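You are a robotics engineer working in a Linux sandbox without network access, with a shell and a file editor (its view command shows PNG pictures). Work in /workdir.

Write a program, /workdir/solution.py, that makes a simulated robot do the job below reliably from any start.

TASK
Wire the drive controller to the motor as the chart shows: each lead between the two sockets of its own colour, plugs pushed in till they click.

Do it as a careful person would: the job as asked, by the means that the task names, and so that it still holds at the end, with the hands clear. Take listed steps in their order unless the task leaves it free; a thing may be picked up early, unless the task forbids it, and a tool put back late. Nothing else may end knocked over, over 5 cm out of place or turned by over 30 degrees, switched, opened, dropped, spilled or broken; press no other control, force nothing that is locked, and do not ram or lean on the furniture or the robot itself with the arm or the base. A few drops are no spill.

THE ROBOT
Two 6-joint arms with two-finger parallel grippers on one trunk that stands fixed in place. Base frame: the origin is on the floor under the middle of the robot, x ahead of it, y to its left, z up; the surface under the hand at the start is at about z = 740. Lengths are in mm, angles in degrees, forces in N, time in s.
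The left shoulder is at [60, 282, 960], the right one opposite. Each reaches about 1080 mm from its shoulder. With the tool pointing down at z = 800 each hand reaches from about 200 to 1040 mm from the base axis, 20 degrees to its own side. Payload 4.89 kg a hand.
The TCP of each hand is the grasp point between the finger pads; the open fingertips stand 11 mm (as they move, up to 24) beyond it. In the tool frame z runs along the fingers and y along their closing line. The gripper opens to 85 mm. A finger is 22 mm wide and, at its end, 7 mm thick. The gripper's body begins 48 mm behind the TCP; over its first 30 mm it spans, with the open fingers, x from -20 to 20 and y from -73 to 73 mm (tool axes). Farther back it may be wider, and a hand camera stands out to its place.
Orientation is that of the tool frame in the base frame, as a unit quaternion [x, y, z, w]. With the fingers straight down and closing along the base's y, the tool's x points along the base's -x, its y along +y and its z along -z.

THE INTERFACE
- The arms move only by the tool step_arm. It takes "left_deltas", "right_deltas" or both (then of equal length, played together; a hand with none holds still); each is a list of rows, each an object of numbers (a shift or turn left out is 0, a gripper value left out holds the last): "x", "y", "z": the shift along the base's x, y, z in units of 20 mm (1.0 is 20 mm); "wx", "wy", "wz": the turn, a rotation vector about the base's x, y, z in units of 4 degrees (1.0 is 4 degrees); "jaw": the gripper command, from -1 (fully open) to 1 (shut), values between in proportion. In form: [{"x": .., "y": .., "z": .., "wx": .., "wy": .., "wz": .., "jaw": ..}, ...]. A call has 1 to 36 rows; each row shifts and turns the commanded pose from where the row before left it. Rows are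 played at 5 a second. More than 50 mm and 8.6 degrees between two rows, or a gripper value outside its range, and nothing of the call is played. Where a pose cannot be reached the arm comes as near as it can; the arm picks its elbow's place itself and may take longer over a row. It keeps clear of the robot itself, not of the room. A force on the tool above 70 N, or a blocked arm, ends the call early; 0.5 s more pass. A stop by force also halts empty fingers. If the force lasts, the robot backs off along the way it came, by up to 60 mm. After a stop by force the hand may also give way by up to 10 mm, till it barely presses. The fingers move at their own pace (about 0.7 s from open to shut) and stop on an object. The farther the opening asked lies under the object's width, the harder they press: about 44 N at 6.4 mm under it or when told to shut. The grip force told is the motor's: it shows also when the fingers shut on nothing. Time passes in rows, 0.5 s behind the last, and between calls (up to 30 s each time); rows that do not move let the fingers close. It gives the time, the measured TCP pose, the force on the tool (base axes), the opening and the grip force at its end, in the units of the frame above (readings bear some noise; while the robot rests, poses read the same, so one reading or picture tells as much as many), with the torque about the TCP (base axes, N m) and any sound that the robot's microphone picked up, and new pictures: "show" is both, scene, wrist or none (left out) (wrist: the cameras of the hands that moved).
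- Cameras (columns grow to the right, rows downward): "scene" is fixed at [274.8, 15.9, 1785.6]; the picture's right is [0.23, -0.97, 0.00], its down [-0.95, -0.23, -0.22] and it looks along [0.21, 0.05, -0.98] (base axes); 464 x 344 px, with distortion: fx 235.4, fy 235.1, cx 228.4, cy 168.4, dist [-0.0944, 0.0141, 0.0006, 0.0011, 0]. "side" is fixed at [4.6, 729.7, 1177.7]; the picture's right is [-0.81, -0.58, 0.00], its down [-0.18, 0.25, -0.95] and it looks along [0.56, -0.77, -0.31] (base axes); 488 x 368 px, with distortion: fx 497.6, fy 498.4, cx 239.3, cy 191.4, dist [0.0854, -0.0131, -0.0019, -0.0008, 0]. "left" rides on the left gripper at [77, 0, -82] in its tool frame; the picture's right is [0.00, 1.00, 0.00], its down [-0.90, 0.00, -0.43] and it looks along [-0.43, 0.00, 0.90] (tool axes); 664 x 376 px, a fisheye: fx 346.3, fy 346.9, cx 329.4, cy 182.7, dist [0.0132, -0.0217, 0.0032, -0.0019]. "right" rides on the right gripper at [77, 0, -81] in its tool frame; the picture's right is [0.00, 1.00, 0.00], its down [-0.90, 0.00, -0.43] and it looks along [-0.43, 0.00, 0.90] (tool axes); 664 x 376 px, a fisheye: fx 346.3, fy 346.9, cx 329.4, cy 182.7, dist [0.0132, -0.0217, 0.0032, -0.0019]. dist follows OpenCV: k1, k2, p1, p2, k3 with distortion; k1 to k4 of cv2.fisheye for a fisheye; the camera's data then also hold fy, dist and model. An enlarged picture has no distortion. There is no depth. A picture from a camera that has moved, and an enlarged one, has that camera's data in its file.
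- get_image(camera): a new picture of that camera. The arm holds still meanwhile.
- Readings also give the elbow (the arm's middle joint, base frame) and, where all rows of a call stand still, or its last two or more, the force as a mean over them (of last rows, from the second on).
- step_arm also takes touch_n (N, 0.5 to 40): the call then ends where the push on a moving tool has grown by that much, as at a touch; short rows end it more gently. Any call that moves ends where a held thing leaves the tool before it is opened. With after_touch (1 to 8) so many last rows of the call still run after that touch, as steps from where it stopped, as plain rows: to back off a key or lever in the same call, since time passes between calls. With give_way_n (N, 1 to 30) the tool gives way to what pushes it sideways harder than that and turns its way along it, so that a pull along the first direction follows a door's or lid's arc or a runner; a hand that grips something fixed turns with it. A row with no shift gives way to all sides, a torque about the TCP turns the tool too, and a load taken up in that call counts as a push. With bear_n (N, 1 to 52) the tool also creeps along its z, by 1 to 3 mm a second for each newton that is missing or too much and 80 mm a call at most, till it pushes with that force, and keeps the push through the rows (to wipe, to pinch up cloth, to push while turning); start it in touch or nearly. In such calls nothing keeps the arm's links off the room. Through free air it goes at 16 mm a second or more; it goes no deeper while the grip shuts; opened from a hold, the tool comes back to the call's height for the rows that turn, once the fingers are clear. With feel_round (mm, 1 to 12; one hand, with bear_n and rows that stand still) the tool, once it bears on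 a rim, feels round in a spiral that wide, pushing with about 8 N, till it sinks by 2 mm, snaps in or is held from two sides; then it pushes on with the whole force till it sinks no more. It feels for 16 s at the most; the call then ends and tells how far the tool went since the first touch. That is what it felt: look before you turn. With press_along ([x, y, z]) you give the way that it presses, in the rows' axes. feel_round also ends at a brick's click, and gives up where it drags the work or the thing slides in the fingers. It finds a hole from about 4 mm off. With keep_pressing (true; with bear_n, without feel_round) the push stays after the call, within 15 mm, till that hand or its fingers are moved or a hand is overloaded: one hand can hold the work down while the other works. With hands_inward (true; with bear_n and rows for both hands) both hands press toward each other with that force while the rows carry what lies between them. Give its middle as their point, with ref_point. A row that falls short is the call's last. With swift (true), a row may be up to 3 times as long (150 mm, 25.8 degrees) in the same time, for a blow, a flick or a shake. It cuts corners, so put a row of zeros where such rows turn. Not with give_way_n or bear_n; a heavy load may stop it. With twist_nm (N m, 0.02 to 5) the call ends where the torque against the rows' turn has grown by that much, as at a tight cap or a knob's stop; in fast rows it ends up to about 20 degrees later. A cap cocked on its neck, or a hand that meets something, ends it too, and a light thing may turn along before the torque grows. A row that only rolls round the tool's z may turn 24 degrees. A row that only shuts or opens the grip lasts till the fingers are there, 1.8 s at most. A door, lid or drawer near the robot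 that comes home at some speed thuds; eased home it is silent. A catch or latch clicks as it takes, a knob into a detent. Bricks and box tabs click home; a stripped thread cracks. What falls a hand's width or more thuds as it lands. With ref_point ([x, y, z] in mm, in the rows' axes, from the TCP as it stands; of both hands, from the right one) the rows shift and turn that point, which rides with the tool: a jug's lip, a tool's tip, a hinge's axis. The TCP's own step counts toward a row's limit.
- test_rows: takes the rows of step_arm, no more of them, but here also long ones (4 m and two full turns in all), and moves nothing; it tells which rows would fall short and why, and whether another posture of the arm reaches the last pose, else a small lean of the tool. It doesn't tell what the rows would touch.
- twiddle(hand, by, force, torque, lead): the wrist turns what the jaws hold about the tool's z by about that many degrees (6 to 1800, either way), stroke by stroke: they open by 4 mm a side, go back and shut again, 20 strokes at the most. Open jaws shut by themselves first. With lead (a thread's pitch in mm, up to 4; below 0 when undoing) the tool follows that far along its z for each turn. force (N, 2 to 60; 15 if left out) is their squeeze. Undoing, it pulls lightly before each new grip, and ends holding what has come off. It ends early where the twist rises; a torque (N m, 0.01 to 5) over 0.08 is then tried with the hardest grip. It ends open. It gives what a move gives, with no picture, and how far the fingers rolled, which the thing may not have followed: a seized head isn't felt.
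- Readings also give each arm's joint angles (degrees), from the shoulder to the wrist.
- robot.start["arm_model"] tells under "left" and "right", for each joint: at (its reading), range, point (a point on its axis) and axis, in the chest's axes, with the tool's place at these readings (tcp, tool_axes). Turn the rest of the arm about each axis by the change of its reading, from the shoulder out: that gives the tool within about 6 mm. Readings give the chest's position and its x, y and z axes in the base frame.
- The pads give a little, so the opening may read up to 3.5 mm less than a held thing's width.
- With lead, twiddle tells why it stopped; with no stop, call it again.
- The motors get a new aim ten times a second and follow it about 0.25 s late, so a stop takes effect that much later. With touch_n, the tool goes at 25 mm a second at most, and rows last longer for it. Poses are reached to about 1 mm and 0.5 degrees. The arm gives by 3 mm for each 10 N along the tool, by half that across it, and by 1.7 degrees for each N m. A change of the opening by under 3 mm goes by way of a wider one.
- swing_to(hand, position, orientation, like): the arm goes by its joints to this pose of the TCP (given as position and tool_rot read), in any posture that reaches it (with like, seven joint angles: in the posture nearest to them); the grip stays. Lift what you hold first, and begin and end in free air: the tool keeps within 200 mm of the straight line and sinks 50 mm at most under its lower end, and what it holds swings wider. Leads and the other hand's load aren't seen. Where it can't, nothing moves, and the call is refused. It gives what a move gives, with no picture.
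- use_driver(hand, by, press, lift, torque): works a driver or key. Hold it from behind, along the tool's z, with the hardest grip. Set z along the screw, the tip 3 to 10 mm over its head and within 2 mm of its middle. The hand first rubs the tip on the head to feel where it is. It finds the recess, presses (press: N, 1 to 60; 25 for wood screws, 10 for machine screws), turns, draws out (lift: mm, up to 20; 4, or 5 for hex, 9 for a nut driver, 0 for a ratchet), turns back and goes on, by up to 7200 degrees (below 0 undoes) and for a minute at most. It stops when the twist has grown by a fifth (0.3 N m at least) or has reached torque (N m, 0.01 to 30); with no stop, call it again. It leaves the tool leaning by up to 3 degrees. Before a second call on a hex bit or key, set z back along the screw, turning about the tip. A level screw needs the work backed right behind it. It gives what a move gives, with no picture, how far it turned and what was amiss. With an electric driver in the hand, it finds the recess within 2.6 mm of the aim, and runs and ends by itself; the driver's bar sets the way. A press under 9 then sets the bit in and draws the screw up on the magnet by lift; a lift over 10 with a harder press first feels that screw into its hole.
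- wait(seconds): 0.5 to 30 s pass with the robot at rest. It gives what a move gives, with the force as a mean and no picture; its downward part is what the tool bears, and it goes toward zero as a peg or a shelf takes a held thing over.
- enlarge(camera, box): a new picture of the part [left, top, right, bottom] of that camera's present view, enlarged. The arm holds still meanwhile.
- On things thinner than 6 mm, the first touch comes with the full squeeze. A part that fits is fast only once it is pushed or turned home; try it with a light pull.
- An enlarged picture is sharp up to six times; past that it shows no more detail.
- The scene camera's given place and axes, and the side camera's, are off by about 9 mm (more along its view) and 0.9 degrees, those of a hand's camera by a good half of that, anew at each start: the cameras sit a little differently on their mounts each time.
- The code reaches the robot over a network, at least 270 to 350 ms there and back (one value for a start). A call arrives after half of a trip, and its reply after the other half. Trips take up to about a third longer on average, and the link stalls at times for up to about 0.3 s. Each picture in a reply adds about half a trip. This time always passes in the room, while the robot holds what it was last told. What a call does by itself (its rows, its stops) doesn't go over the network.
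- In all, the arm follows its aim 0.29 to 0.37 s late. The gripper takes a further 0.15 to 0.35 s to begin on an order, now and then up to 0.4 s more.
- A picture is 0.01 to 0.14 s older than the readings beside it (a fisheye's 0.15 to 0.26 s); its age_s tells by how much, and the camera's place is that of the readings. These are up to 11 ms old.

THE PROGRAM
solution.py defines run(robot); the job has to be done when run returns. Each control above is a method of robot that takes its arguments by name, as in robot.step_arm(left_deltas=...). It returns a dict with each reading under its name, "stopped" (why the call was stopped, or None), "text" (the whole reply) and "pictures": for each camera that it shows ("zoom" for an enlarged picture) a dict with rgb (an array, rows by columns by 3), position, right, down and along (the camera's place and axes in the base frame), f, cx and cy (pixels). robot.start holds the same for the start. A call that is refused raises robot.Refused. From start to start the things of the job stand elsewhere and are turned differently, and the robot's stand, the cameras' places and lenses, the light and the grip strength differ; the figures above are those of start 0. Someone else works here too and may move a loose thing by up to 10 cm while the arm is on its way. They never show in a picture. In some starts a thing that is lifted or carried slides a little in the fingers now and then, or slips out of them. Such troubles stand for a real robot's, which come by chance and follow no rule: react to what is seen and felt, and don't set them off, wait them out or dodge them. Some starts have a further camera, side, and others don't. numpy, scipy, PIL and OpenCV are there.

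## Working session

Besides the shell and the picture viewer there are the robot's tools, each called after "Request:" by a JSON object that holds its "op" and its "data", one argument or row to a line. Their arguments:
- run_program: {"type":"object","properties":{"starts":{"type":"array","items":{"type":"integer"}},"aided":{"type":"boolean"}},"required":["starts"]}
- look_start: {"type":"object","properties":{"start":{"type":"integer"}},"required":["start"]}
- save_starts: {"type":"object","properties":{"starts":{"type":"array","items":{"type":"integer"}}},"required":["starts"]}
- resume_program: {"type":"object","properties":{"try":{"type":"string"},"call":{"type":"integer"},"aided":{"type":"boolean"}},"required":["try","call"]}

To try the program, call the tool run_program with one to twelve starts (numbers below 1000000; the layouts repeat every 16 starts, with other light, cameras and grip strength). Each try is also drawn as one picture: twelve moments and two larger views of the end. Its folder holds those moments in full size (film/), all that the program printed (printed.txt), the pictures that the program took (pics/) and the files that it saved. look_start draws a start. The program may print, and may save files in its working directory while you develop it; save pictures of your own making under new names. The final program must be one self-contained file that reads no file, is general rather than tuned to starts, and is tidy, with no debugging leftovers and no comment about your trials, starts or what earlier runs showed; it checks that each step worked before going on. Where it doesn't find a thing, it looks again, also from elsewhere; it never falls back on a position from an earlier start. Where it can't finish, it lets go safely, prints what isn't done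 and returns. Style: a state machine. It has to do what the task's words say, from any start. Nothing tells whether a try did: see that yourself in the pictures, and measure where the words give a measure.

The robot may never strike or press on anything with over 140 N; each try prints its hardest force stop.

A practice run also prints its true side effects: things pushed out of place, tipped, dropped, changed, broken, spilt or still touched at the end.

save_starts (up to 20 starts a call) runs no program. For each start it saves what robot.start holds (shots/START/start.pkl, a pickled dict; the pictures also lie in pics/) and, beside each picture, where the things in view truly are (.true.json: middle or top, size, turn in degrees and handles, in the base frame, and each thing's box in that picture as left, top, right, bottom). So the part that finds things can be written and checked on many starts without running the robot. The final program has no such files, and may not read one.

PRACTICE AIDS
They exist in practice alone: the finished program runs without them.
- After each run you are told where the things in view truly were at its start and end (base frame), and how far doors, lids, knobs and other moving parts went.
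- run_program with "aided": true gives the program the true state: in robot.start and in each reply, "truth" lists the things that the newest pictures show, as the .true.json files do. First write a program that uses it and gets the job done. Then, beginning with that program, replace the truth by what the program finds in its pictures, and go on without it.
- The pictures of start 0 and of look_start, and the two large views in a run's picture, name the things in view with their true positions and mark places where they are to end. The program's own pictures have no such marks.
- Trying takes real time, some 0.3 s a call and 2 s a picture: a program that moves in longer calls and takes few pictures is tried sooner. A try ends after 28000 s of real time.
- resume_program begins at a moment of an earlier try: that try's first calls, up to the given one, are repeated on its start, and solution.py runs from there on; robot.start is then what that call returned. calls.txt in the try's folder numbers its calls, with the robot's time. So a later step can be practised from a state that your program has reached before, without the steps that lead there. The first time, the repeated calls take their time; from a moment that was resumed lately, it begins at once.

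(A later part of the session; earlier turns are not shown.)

Request:
{"op": "run_program", "data": {
  "starts": [99,102,106,108,109,104,107,112,113,117,126,127]
}}

```text
start 99: the program ran to its end; ended at 544 s after 240 calls; force stops 0; side effects: none; picture: runs/016_start99/film.png
truly, at the start (base frame, mm): yellow lead middle [376.0, -167.0, 743.0]; yellow plug middle [465.0, -81.0, 748.0], turned -96.0 degrees; yellow plug middle [445.0, -270.0, 748.0], turned -96.0 degrees; green lead middle [354.0, -186.0, 743.0]; green plug middle [457.0, -37.0, 748.0], turned -88.0 degrees; green plug middle [467.0, -327.0, 748.0], turned -88.0 degrees; blue lead middle [343.0, -180.0, 743.0]; blue plug middle [483.0, 13.0, 748.0], turned -91.0 degrees; blue plug middle [478.0, -377.0, 748.0], turned -91.0 degrees; white lead middle [301.0, -179.0, 742.0]; white plug middle [482.0, 57.0, 748.0], turned -93.0 degrees; white plug middle [457.0, -432.0, 748.0], turned -93.0 degrees; wire reel middle [870.0, -740.0, 770.0], turned -76.0 degrees
truly, at the end (base frame, mm): yellow lead middle [484.0, -215.0, 774.0]; yellow plug middle [549.0, -96.0, 780.0], turned -88.0 degrees; yellow plug middle [549.0, -334.0, 780.0], turned -91.0 degrees; green lead middle [433.0, -169.0, 758.0]; green plug middle [549.0, -45.0, 780.0], turned -90.0 degrees; green plug middle [549.0, -285.0, 780.0], turned -89.0 degrees; blue lead middle [422.0, -212.0, 752.0]; blue plug middle [549.0, 5.0, 780.0], turned -90.0 degrees; blue plug middle [549.0, -434.0, 780.0], turned -91.0 degrees; white lead middle [363.0, -175.0, 750.0]; white plug middle [550.0, 55.0, 780.0], turned -90.0 degrees; white plug middle [550.0, -385.0, 780.0], turned -90.0 degrees

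start 102: the program ran to its end; ended at 626 s after 269 calls; force stops 0; side effects: none; picture: runs/016_start102/film.png
truly, at the start (base frame, mm): yellow lead middle [295.0, 20.0, 747.0]; yellow plug middle [343.0, 144.0, 754.0], turned -66.0 degrees; yellow plug middle [392.0, -61.0, 749.0], turned -79.0 degrees; green lead middle [348.0, 38.0, 744.0]; green plug middle [456.0, 190.0, 748.0], turned -84.0 degrees; green plug middle [459.0, -99.0, 748.0], turned -86.0 degrees; blue lead middle [271.0, -69.0, 746.0]; blue plug middle [450.0, 89.0, 748.0], turned -102.0 degrees; blue plug middle [365.0, -284.0, 748.0], turned -100.0 degrees; white lead middle [294.0, -105.0, 742.0]; white plug middle [458.0, 144.0, 748.0], turned -89.0 degrees; white plug middle [467.0, -346.0, 748.0], turned -89.0 degrees; aerosol can middle [830.0, 470.0, 837.0], turned -104.0 degrees
truly, at the end (base frame, mm): yellow lead middle [433.0, -116.0, 772.0]; yellow plug middle [498.0, 4.0, 780.0], turned -87.0 degrees; yellow plug middle [499.0, -234.0, 780.0], turned -91.0 degrees; green lead middle [385.0, -60.0, 755.0]; green plug middle [499.0, 55.0, 780.0], turned -90.0 degrees; green plug middle [499.0, -185.0, 779.0], turned -90.0 degrees; blue lead middle [404.0, -119.0, 761.0]; blue plug middle [499.0, 105.0, 780.0], turned -90.0 degrees; blue plug middle [499.0, -335.0, 780.0], turned -90.0 degrees; white lead middle [320.0, -93.0, 750.0]; white plug middle [500.0, 155.0, 780.0], turned -90.0 degrees; white plug middle [501.0, -285.0, 780.0], turned -90.0 degrees

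start 106: the program ran to its end; ended at 561 s after 242 calls; force stops 0; side effects: none; picture: runs/016_start106/film.png
truly, at the start (base frame, mm): yellow lead middle [330.0, 23.0, 745.0]; yellow plug middle [418.0, 107.0, 748.0], turned -97.0 degrees; yellow plug middle [400.0, -73.0, 749.0], turned -92.0 degrees; green lead middle [330.0, -3.0, 745.0]; green plug middle [411.0, 158.0, 748.0], turned -79.0 degrees; green plug middle [459.0, -127.0, 748.0], turned -81.0 degrees; blue lead middle [250.0, 39.0, 743.0]; blue plug middle [408.0, 218.0, 748.0], turned -96.0 degrees; blue plug middle [366.0, -170.0, 748.0], turned -96.0 degrees; white lead middle [337.0, 74.0, 746.0]; white plug middle [441.0, 326.0, 748.0], turned -89.0 degrees; white plug middle [448.0, -164.0, 748.0], turned -89.0 degrees; aerosol can middle [830.0, 570.0, 837.0], turned -104.0 degrees
truly, at the end (base frame, mm): yellow lead middle [435.0, -16.0, 768.0]; yellow plug middle [499.0, 105.0, 780.0], turned -89.0 degrees; yellow plug middle [499.0, -134.0, 780.0], turned -92.0 degrees; green lead middle [411.0, 51.0, 759.0]; green plug middle [499.0, 155.0, 780.0], turned -90.0 degrees; green plug middle [499.0, -85.0, 780.0], turned -90.0 degrees; blue lead middle [385.0, -14.0, 755.0]; blue plug middle [499.0, 205.0, 780.0], turned -90.0 degrees; blue plug middle [499.0, -235.0, 780.0], turned -90.0 degrees; white lead middle [395.0, 23.0, 752.0]; white plug middle [500.0, 255.0, 780.0], turned -90.0 degrees; white plug middle [500.0, -185.0, 780.0], turned -90.0 degrees

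start 108: the program ran to its end; ended at 466 s after 203 calls; force stops 0; side effects: none; picture: runs/016_start108/film.png
truly, at the start (base frame, mm): yellow lead middle [392.0, -214.0, 743.0]; yellow plug middle [453.0, -107.0, 748.0], turned -80.0 degrees; yellow plug middle [486.0, -294.0, 748.0], turned -80.0 degrees; green lead middle [351.0, -212.0, 743.0]; green plug middle [446.0, -58.0, 748.0], turned -85.0 degrees; green plug middle [472.0, -347.0, 748.0], turned -85.0 degrees; blue lead middle [336.0, -197.0, 743.0]; blue plug middle [483.0, -9.0, 748.0], turned -93.0 degrees; blue plug middle [464.0, -398.0, 748.0], turned -93.0 degrees; white lead middle [276.0, -237.0, 740.0]; white plug middle [399.0, 34.0, 748.0], turned -80.0 degrees; white plug middle [485.0, -449.0, 748.0], turned -80.0 degrees
truly, at the end (base frame, mm): yellow lead middle [484.0, -214.0, 769.0]; yellow plug middle [549.0, -95.0, 780.0], turned -89.0 degrees; yellow plug middle [548.0, -334.0, 779.0], turned -93.0 degrees; green lead middle [433.0, -164.0, 757.0]; green plug middle [549.0, -45.0, 780.0], turned -90.0 degrees; green plug middle [549.0, -285.0, 780.0], turned -89.0 degrees; blue lead middle [423.0, -213.0, 755.0]; blue plug middle [549.0, 5.0, 780.0], turned -90.0 degrees; blue plug middle [549.0, -434.0, 780.0], turned -92.0 degrees; white lead middle [372.0, -199.0, 751.0]; white plug middle [550.0, 55.0, 780.0], turned -90.0 degrees; white plug middle [550.0, -385.0, 780.0], turned -90.0 degrees

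start 109: the program ran to its end; ended at 523 s after 230 calls; force stops 0; side effects: none; picture: runs/016_start109/film.png
truly, at the start (base frame, mm): yellow lead middle [336.0, 34.0, 743.0]; yellow plug middle [430.0, 113.0, 748.0], turned -100.0 degrees; yellow plug middle [396.0, -74.0, 748.0], turned -100.0 degrees; green lead middle [262.0, 31.0, 746.0]; green plug middle [388.0, 163.0, 748.0], turned -95.0 degrees; green plug middle [353.0, -123.0, 748.0], turned -95.0 degrees; blue lead middle [318.0, 98.0, 743.0]; blue plug middle [443.0, 301.0, 748.0], turned -86.0 degrees; blue plug middle [469.0, -89.0, 748.0], turned -86.0 degrees; white lead middle [281.0, -12.0, 742.0]; white plug middle [422.0, 249.0, 748.0], turned -84.0 degrees; white plug middle [470.0, -239.0, 748.0], turned -84.0 degrees; aerosol can middle [830.0, 570.0, 837.0], turned -104.0 degrees
truly, at the end (base frame, mm): yellow lead middle [433.0, -15.0, 772.0]; yellow plug middle [499.0, 105.0, 780.0], turned -89.0 degrees; yellow plug middle [499.0, -134.0, 780.0], turned -92.0 degrees; green lead middle [384.0, 36.0, 755.0]; green plug middle [499.0, 155.0, 779.0], turned -90.0 degrees; green plug middle [499.0, -85.0, 780.0], turned -90.0 degrees; blue lead middle [403.0, 4.0, 761.0]; blue plug middle [499.0, 205.0, 780.0], turned -90.0 degrees; blue plug middle [498.0, -235.0, 779.0], turned -91.0 degrees; white lead middle [323.0, 2.0, 750.0]; white plug middle [500.0, 255.0, 779.0], turned -90.0 degrees; white plug middle [500.0, -185.0, 780.0], turned -90.0 degrees

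start 104: the program ran to its end; ended at 478 s after 201 calls; force stops 0; side effects: none; picture: runs/016_start104/film.png
truly, at the start (base frame, mm): yellow lead middle [392.0, -106.0, 743.0]; yellow plug middle [452.0, 1.0, 748.0], turned -79.0 degrees; yellow plug middle [487.0, -185.0, 748.0], turned -79.0 degrees; green lead middle [380.0, -75.0, 743.0]; green plug middle [503.0, 58.0, 748.0], turned -96.0 degrees; green plug middle [474.0, -230.0, 748.0], turned -96.0 degrees; blue lead middle [342.0, -73.0, 743.0]; blue plug middle [491.0, 113.0, 748.0], turned -93.0 degrees; blue plug middle [467.0, -276.0, 748.0], turned -93.0 degrees; white lead middle [265.0, -54.0, 727.0]; white plug middle [457.0, 174.0, 748.0], turned -96.0 degrees; white plug middle [408.0, -314.0, 748.0], turned -96.0 degrees
truly, at the end (base frame, mm): yellow lead middle [484.0, -115.0, 773.0]; yellow plug middle [549.0, 4.0, 780.0], turned -88.0 degrees; yellow plug middle [548.0, -234.0, 779.0], turned -92.0 degrees; green lead middle [436.0, -72.0, 756.0]; green plug middle [549.0, 55.0, 780.0], turned -90.0 degrees; green plug middle [548.0, -187.0, 780.0], turned -85.0 degrees; blue lead middle [421.0, -116.0, 752.0]; blue plug middle [549.0, 105.0, 780.0], turned -90.0 degrees; blue plug middle [549.0, -335.0, 779.0], turned -90.0 degrees; white lead middle [362.0, -61.0, 750.0]; white plug middle [550.0, 155.0, 779.0], turned -90.0 degrees; white plug middle [550.0, -285.0, 780.0], turned -89.0 degrees

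start 107: the program ran to its end; ended at 478 s after 204 calls; force stops 0; side effects: none; picture: runs/016_start107/film.png
truly, at the start (base frame, mm): yellow lead middle [397.0, -70.0, 743.0]; yellow plug middle [489.0, 13.0, 748.0], turned -98.0 degrees; yellow plug middle [461.0, -175.0, 748.0], turned -98.0 degrees; green lead middle [331.0, -106.0, 745.0]; green plug middle [383.0, 59.0, 749.0], turned -74.0 degrees; green plug middle [489.0, -202.0, 748.0], turned -72.0 degrees; blue lead middle [364.0, -95.0, 743.0]; blue plug middle [495.0, 105.0, 748.0], turned -88.0 degrees; blue plug middle [507.0, -284.0, 748.0], turned -88.0 degrees; white lead middle [291.0, -97.0, 742.0]; white plug middle [456.0, 151.0, 748.0], turned -89.0 degrees; white plug middle [462.0, -339.0, 748.0], turned -89.0 degrees; aerosol can middle [880.0, 470.0, 837.0], turned -104.0 degrees
truly, at the end (base frame, mm): yellow lead middle [483.0, -114.0, 773.0]; yellow plug middle [549.0, 5.0, 780.0], turned -89.0 degrees; yellow plug middle [548.0, -234.0, 780.0], turned -94.0 degrees; green lead middle [432.0, -68.0, 758.0]; green plug middle [549.0, 55.0, 780.0], turned -90.0 degrees; green plug middle [549.0, -185.0, 780.0], turned -90.0 degrees; blue lead middle [423.0, -109.0, 752.0]; blue plug middle [549.0, 105.0, 780.0], turned -90.0 degrees; blue plug middle [549.0, -335.0, 780.0], turned -90.0 degrees; white lead middle [363.0, -80.0, 750.0]; white plug middle [550.0, 155.0, 780.0], turned -90.0 degrees; white plug middle [550.0, -285.0, 779.0], turned -90.0 degrees

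start 112: the program ran to its end; ended at 464 s after 209 calls; force stops 0; side effects: none; picture: runs/016_start112/film.png
truly, at the start (base frame, mm): yellow lead middle [311.0, -51.0, 743.0]; yellow plug middle [388.0, 46.0, 748.0], turned -89.0 degrees; yellow plug middle [391.0, -144.0, 748.0], turned -89.0 degrees; green lead middle [278.0, -29.0, 743.0]; green plug middle [391.0, 111.0, 748.0], turned -92.0 degrees; green plug middle [381.0, -178.0, 748.0], turned -91.0 degrees; blue lead middle [274.0, -55.0, 743.0]; blue plug middle [397.0, 150.0, 748.0], turned -86.0 degrees; blue plug middle [428.0, -239.0, 748.0], turned -86.0 degrees; white lead middle [259.0, -68.0, 742.0]; white plug middle [411.0, 188.0, 748.0], turned -86.0 degrees; white plug middle [443.0, -301.0, 748.0], turned -86.0 degrees; aerosol can middle [830.0, 520.0, 837.0], turned -104.0 degrees
truly, at the end (base frame, mm): yellow lead middle [435.0, -66.0, 768.0]; yellow plug middle [499.0, 55.0, 780.0], turned -89.0 degrees; yellow plug middle [499.0, -184.0, 780.0], turned -92.0 degrees; green lead middle [382.0, -11.0, 756.0]; green plug middle [499.0, 105.0, 780.0], turned -90.0 degrees; green plug middle [498.0, -135.0, 779.0], turned -90.0 degrees; blue lead middle [371.0, -62.0, 755.0]; blue plug middle [499.0, 155.0, 780.0], turned -90.0 degrees; blue plug middle [498.0, -284.0, 780.0], turned -92.0 degrees; white lead middle [321.0, -47.0, 752.0]; white plug middle [500.0, 205.0, 780.0], turned -90.0 degrees; white plug middle [500.0, -235.0, 780.0], turned -90.0 degrees

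start 113: the program ran to its end; ended at 459 s after 208 calls; force stops 0; side effects: none; picture: runs/016_start113/film.png
truly, at the start (base frame, mm): yellow lead middle [478.0, -107.0, 743.0]; yellow plug middle [525.0, 7.0, 748.0], turned -73.0 degrees; yellow plug middle [581.0, -174.0, 748.0], turned -73.0 degrees; green lead middle [443.0, -100.0, 744.0]; green plug middle [544.0, 45.0, 748.0], turned -88.0 degrees; green plug middle [563.0, -226.0, 748.0], turned -82.0 degrees; blue lead middle [440.0, -85.0, 744.0]; blue plug middle [563.0, 114.0, 748.0], turned -92.0 degrees; blue plug middle [582.0, -276.0, 748.0], turned -88.0 degrees; white lead middle [417.0, -72.0, 742.0]; white plug middle [598.0, 164.0, 748.0], turned -93.0 degrees; white plug middle [571.0, -326.0, 748.0], turned -93.0 degrees
truly, at the end (base frame, mm): yellow lead middle [585.0, -115.0, 774.0]; yellow plug middle [649.0, 5.0, 780.0], turned -89.0 degrees; yellow plug middle [649.0, -234.0, 780.0], turned -91.0 degrees; green lead middle [537.0, -75.0, 755.0]; green plug middle [649.0, 55.0, 780.0], turned -90.0 degrees; green plug middle [649.0, -186.0, 780.0], turned -88.0 degrees; blue lead middle [528.0, -115.0, 753.0]; blue plug middle [649.0, 105.0, 780.0], turned -90.0 degrees; blue plug middle [649.0, -334.0, 780.0], turned -91.0 degrees; white lead middle [475.0, -76.0, 750.0]; white plug middle [650.0, 155.0, 780.0], turned -90.0 degrees; white plug middle [650.0, -285.0, 780.0], turned -89.0 degrees

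start 117: the program ran to its end; ended at 462 s after 199 calls; force stops 0; side effects: none; picture: runs/016_start117/film.png
truly, at the start (base frame, mm): yellow lead middle [484.0, -78.0, 743.0]; yellow plug middle [489.0, 45.0, 748.0], turned -53.0 degrees; yellow plug middle [604.0, -106.0, 748.0], turned -53.0 degrees; green lead middle [416.0, -49.0, 743.0]; green plug middle [514.0, 104.0, 748.0], turned -86.0 degrees; green plug middle [535.0, -185.0, 748.0], turned -86.0 degrees; blue lead middle [390.0, -60.0, 744.0]; blue plug middle [514.0, 146.0, 748.0], turned -86.0 degrees; blue plug middle [540.0, -243.0, 748.0], turned -86.0 degrees; white lead middle [414.0, -71.0, 742.0]; white plug middle [558.0, 188.0, 748.0], turned -84.0 degrees; white plug middle [605.0, -300.0, 748.0], turned -85.0 degrees
truly, at the end (base frame, mm): yellow lead middle [585.0, -64.0, 769.0]; yellow plug middle [649.0, 54.0, 780.0], turned -88.0 degrees; yellow plug middle [648.0, -184.0, 780.0], turned -93.0 degrees; green lead middle [532.0, -13.0, 756.0]; green plug middle [649.0, 105.0, 780.0], turned -90.0 degrees; green plug middle [649.0, -135.0, 780.0], turned -89.0 degrees; blue lead middle [526.0, -64.0, 757.0]; blue plug middle [649.0, 155.0, 780.0], turned -90.0 degrees; blue plug middle [649.0, -285.0, 780.0], turned -90.0 degrees; white lead middle [471.0, -53.0, 750.0]; white plug middle [650.0, 205.0, 780.0], turned -90.0 degrees; white plug middle [650.0, -235.0, 780.0], turned -90.0 degrees

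start 126: the program ran to its end; ended at 499 s after 217 calls; force stops 0; side effects: none; picture: runs/016_start126/film.png
truly, at the start (base frame, mm): yellow lead middle [365.0, -63.0, 746.0]; yellow plug middle [479.0, -6.0, 748.0], turned -110.0 degrees; yellow plug middle [398.0, -179.0, 749.0], turned -112.0 degrees; green lead middle [372.0, -113.0, 743.0]; green plug middle [471.0, 37.0, 748.0], turned -86.0 degrees; green plug middle [489.0, -250.0, 748.0], turned -87.0 degrees; blue lead middle [317.0, -120.0, 743.0]; blue plug middle [426.0, 92.0, 748.0], turned -82.0 degrees; blue plug middle [480.0, -295.0, 748.0], turned -82.0 degrees; white lead middle [280.0, -71.0, 741.0]; white plug middle [481.0, 147.0, 748.0], turned -98.0 degrees; white plug middle [412.0, -338.0, 748.0], turned -98.0 degrees; wire reel middle [870.0, -640.0, 770.0], turned -76.0 degrees
truly, at the end (base frame, mm): yellow lead middle [484.0, -114.0, 768.0]; yellow plug middle [548.0, 5.0, 779.0], turned -89.0 degrees; yellow plug middle [548.0, -234.0, 780.0], turned -93.0 degrees; green lead middle [432.0, -65.0, 755.0]; green plug middle [548.0, 55.0, 779.0], turned -90.0 degrees; green plug middle [549.0, -185.0, 780.0], turned -90.0 degrees; blue lead middle [425.0, -111.0, 755.0]; blue plug middle [549.0, 105.0, 780.0], turned -89.0 degrees; blue plug middle [549.0, -335.0, 780.0], turned -90.0 degrees; white lead middle [363.0, -72.0, 751.0]; white plug middle [550.0, 155.0, 780.0], turned -90.0 degrees; white plug middle [550.0, -285.0, 780.0], turned -90.0 degrees

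start 127: the program ran to its end; ended at 487 s after 206 calls; force stops 0; side effects: none; picture: runs/016_start127/film.png
truly, at the start (base frame, mm): yellow lead middle [419.0, -83.0, 743.0]; yellow plug middle [512.0, -1.0, 748.0], turned -99.0 degrees; yellow plug middle [482.0, -189.0, 748.0], turned -99.0 degrees; green lead middle [329.0, -59.0, 743.0]; green plug middle [457.0, 69.0, 748.0], turned -99.0 degrees; green plug middle [412.0, -216.0, 748.0], turned -97.0 degrees; blue lead middle [322.0, -106.0, 745.0]; blue plug middle [393.0, 117.0, 748.0], turned -72.0 degrees; blue plug middle [515.0, -252.0, 748.0], turned -75.0 degrees; white lead middle [306.0, -117.0, 742.0]; white plug middle [467.0, 138.0, 748.0], turned -88.0 degrees; white plug middle [482.0, -352.0, 748.0], turned -88.0 degrees; wire reel middle [870.0, -640.0, 770.0], turned -76.0 degrees; aerosol can middle [880.0, 470.0, 837.0], turned -104.0 degrees
truly, at the end (base frame, mm): yellow lead middle [485.0, -116.0, 770.0]; yellow plug middle [549.0, 5.0, 780.0], turned -89.0 degrees; yellow plug middle [549.0, -234.0, 780.0], turned -91.0 degrees; green lead middle [433.0, -61.0, 756.0]; green plug middle [549.0, 55.0, 780.0], turned -90.0 degrees; green plug middle [549.0, -185.0, 780.0], turned -90.0 degrees; blue lead middle [425.0, -113.0, 755.0]; blue plug middle [548.0, 105.0, 780.0], turned -90.0 degrees; blue plug middle [549.0, -335.0, 780.0], turned -91.0 degrees; white lead middle [370.0, -95.0, 751.0]; white plug middle [550.0, 155.0, 780.0], turned -90.0 degrees; white plug middle [551.0, -285.0, 780.0], turned -90.0 degrees
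```

```bash
cd /workdir; python3 - <<'E'
import glob,cv2,numpy as np
rows=[]
for s in (104,102,107,126):
    fs=sorted(glob.glob(f'runs/016_start{s}/pics/*_zoom.png'))[-4:]
    ims=[cv2.resize(cv2.imread(f),(480,480))[90:400] for f in fs]
    im=np.hstack(ims); im=(255*(im/255)**.75).astype(np.uint8); cv2.putText(im,str(s),(4,22),0,.8,(255,0,255),2); rows.append(im)
cv2.imwrite('/tmp/a.png',np.vstack(rows))
E
```

```text
(no output)
```

View /tmp/a.png

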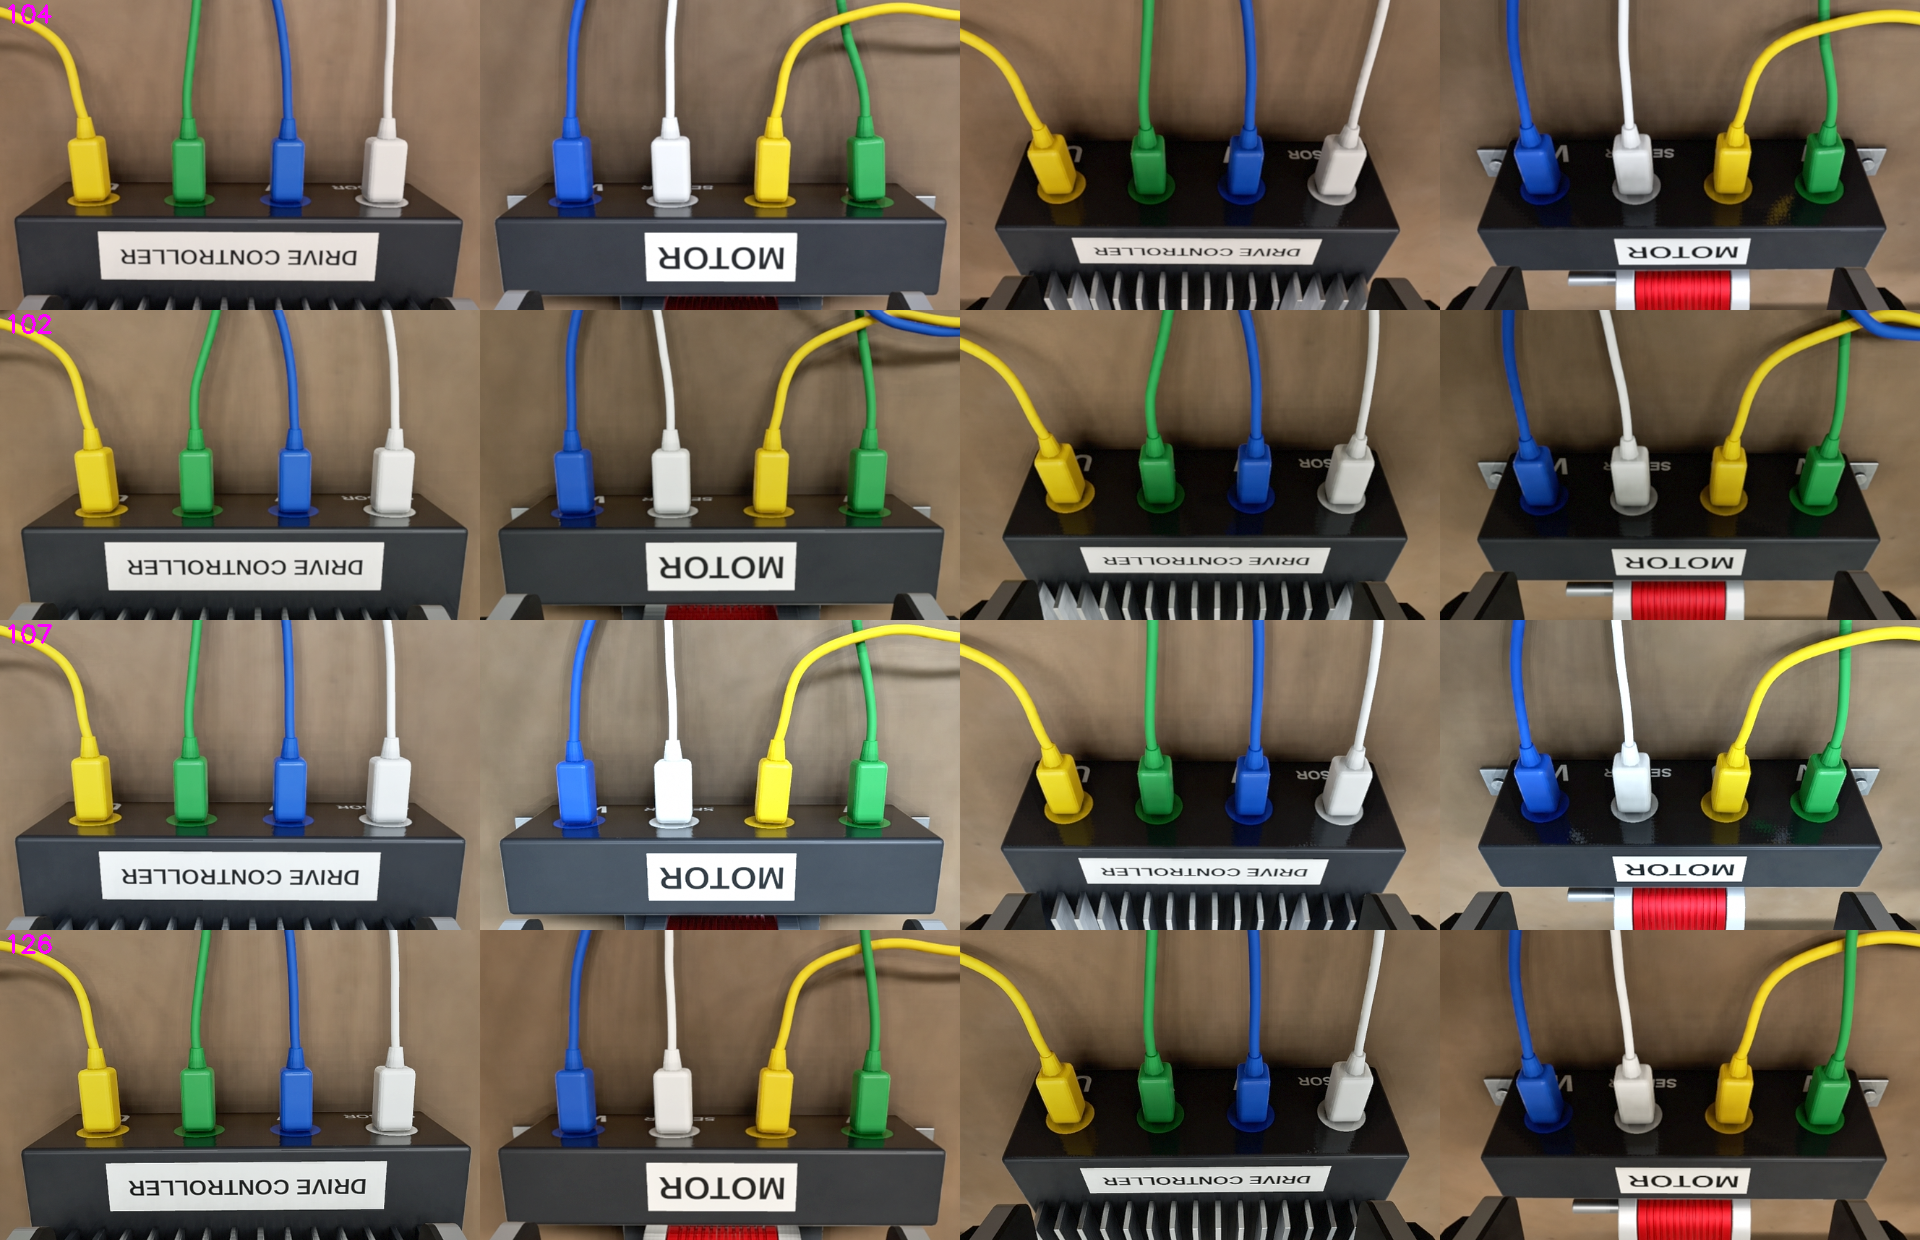

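View /workdir/runs/016_start104/film.png

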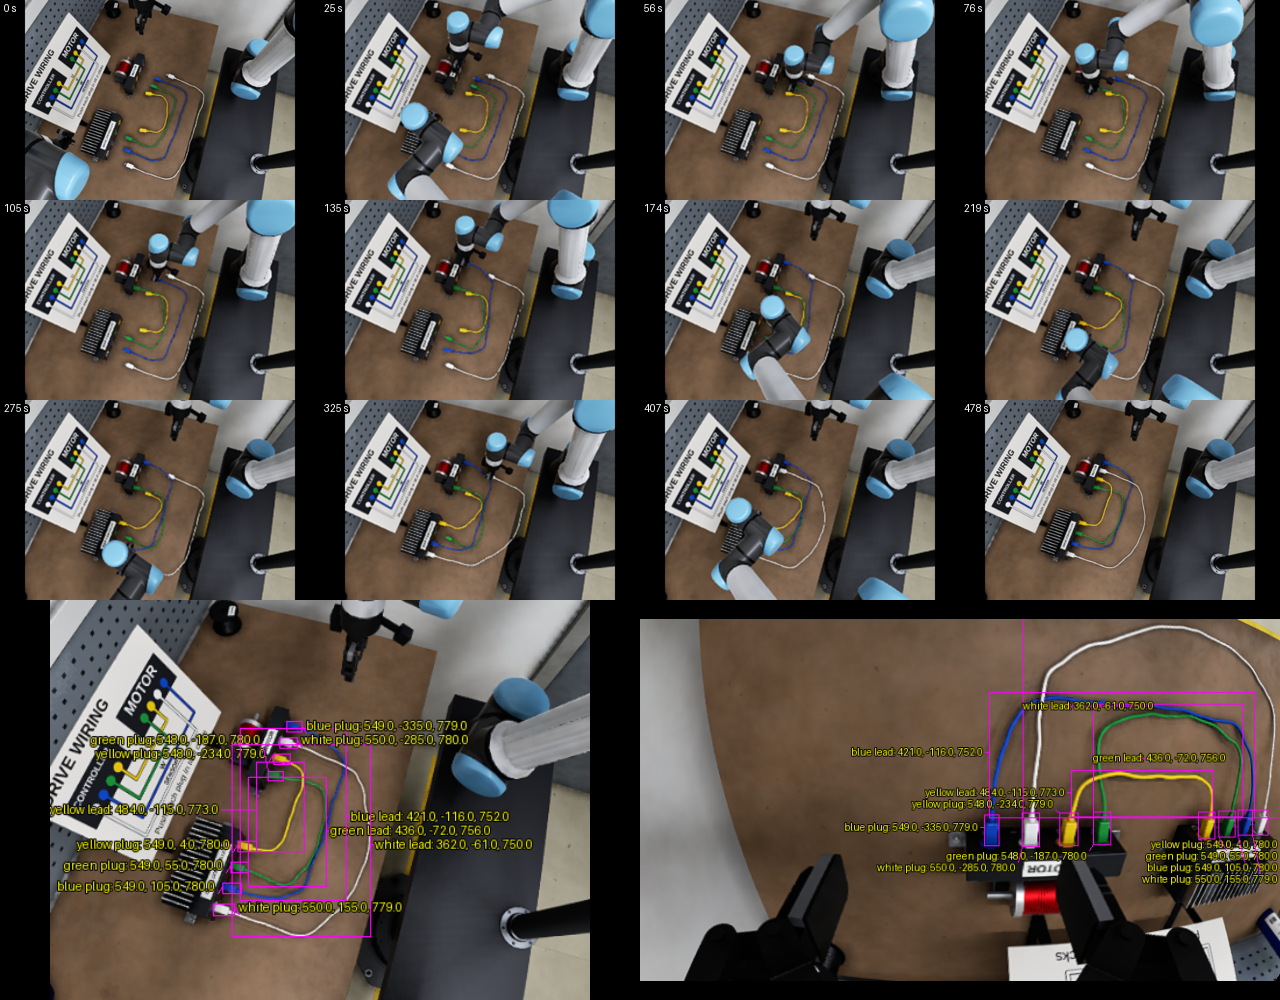

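```bash
cd /workdir && cmp solution.py dev/final_v16.py && echo same && wc -l solution.py && ls && sed -n 1,140p solution.py
```

```text
same
1265 solution.py
__pycache__
dev
pics
runs
shots
solution.py
start0
"""Wire the drive controller to the motor, each lead between the two sockets of its colour.

Each hand serves the unit on its side. It finds the unit's sockets, calibrates its camera on
them, and then takes plug after plug from the bench, measures it in the fingers and pushes it
home. The job is run by the state machine in class Wiring.
"""
import itertools
from dataclasses import dataclass, replace
from enum import Enum

import cv2
import numpy as np
from scipy.optimize import least_squares
from scipy.spatial.transform import Rotation

HANDS = ("left", "right")
SIDE = {"left": 1.0, "right": -1.0}
COLOURS = ("yellow", "green", "blue", "white")
PLUGS = tuple(itertools.product(HANDS, COLOURS))
UP = np.array([0.0, 0.0, 1.0])

# The parts, in mm. A plug's frame lies in the middle of its body, with x toward the pin.
NOMINAL_BENCH_Z = 740.0
SOCKET_HEIGHT = 40.0
SOCKET_PITCH = 50.0
DISC_RADIUS = 13.0
BODY_LENGTH = 31.7
BODY_HEIGHT = 16.0
BODY_ROUNDING = 2.8
BODY_WIDTH = {"yellow": 16.0, "green": 16.0, "blue": 16.0, "white": 18.0}
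PIN_LENGTH = {"yellow": 10.0, "green": 10.0, "blue": 10.0, "white": 12.0}
BLADE_SECTION = (12.0, 7.0)
SLEEVE_LENGTH = 10.0
SLEEVE_RADII = (4.75, 3.4)
CABLE_RADIUS = 2.5

# The gripper, in mm and N.
FULL_OPENING = 85.0
FINGER_WIDTH = 22.0
FINGER_THICKNESS = 7.5
FINGER_REACH = 24.0
STIFFNESS = np.array([3.5, 8.0, 8.0])
CAMERA_IN_TOOL = np.array([77.0, 0.0, -82.0])
CAMERA_AIM = np.array([-0.43, 0.0, 0.90])


# ---------------------------------------------------------------- geometry

def turn(axes, angles):
    return Rotation.from_euler(axes, angles, degrees=True).as_matrix()


def unit(v):
    return v / np.linalg.norm(v, axis=-1, keepdims=True)


def hand_down(yaw=0.0, tilt=0.0, roll=0.0):
    """Fingers down and camera behind them; tilt swings the fingers ahead."""
    return turn("ZXY", [yaw, roll, 180.0 - tilt])


class Frame:
    """A rigid pose."""

    def __init__(self, pos=(0.0, 0.0, 0.0), rot=None):
        self.pos = np.array(pos, float)
        self.rot = np.eye(3) if rot is None else np.array(rot, float)

    @classmethod
    def level(cls, pos, yaw):
        return cls(pos, turn("z", yaw))

    @classmethod
    def step(cls, six):
        """From a shift in mm and a rotation vector in degrees."""
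        return cls(six[:3], Rotation.from_rotvec(six[3:6], degrees=True).as_matrix())

    def __matmul__(self, other):
        return Frame(self(other.pos), self.rot @ other.rot)

    def __call__(self, points):
        return np.asarray(points, float) @ self.rot.T + self.pos

    def local(self, points):
        return (np.asarray(points, float) - self.pos) @ self.rot

    def inverse(self):
        return Frame(-self.pos @ self.rot, self.rot.T)

    def shifted(self, by):
        return Frame(self.pos + by, self.rot)

    def six(self):
        return np.r_[self.pos, Rotation.from_matrix(self.rot).as_rotvec(degrees=True)]

    @property
    def yaw(self):
        return np.degrees(np.arctan2(self.rot[1, 0], self.rot[0, 0]))

    def at_height(self, z):
        return Frame([*self.pos[:2], z], self.rot)


def box_corners(xs, ys, zs):
    return np.array(list(itertools.product(xs, ys, zs)), float)


class View:
    """A hand camera's picture, fisheye or enlarged, with the camera's pose."""

    def __init__(self, picture, mount=None):
        self.rgb = np.asarray(picture["rgb"], np.float32)
        u, _, v = np.linalg.svd(np.array([picture[k] for k in ("right", "down", "along")]).T)
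        self.given = Frame(picture["position"], u @ v)
        self.frame = self.given @ (mount or Frame())
        self.focal = np.array([picture["f"], picture.get("fy", picture["f"])], float)
        self.centre = np.array([picture["cx"], picture["cy"]], float)
        self.fisheye = np.array(picture["dist"], float) if picture.get("model") == "fisheye" else None

    def pixel(self, q):
        """Pixels of points given in the camera's frame."""
        if self.fisheye is None:
            return q[..., :2] / q[..., 2:] * self.focal + self.centre
        r = np.hypot(q[..., 0], q[..., 1]) + 1e-9
        angle = np.arctan2(r, q[..., 2])
        bent = angle * np.polyval(np.r_[self.fisheye[::-1], 1.0], angle ** 2)
        return q[..., :2] * (bent / r)[..., None] * self.focal + self.centre

    def project(self, points):
        return self.pixel(self.frame.local(points))

    def on_level(self, pixel, z):
        """Where the ray of a fisheye pixel meets the height z; None if it does not."""
        xy = (np.asarray(pixel) - self.centre) / self.focal
        bent = angle = np.linalg.norm(xy) + 1e-9
        for _ in range(6):
            angle = bent / np.polyval(np.r_[self.fisheye[::-1], 1.0], angle ** 2)
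        ray = self.frame.rot @ np.r_[xy / bent * np.sin(angle), np.cos(angle)]
        return self.frame.pos + ray * (z - self.frame.pos[2]) / ray[2] if ray[2] < -0.1 else None
```

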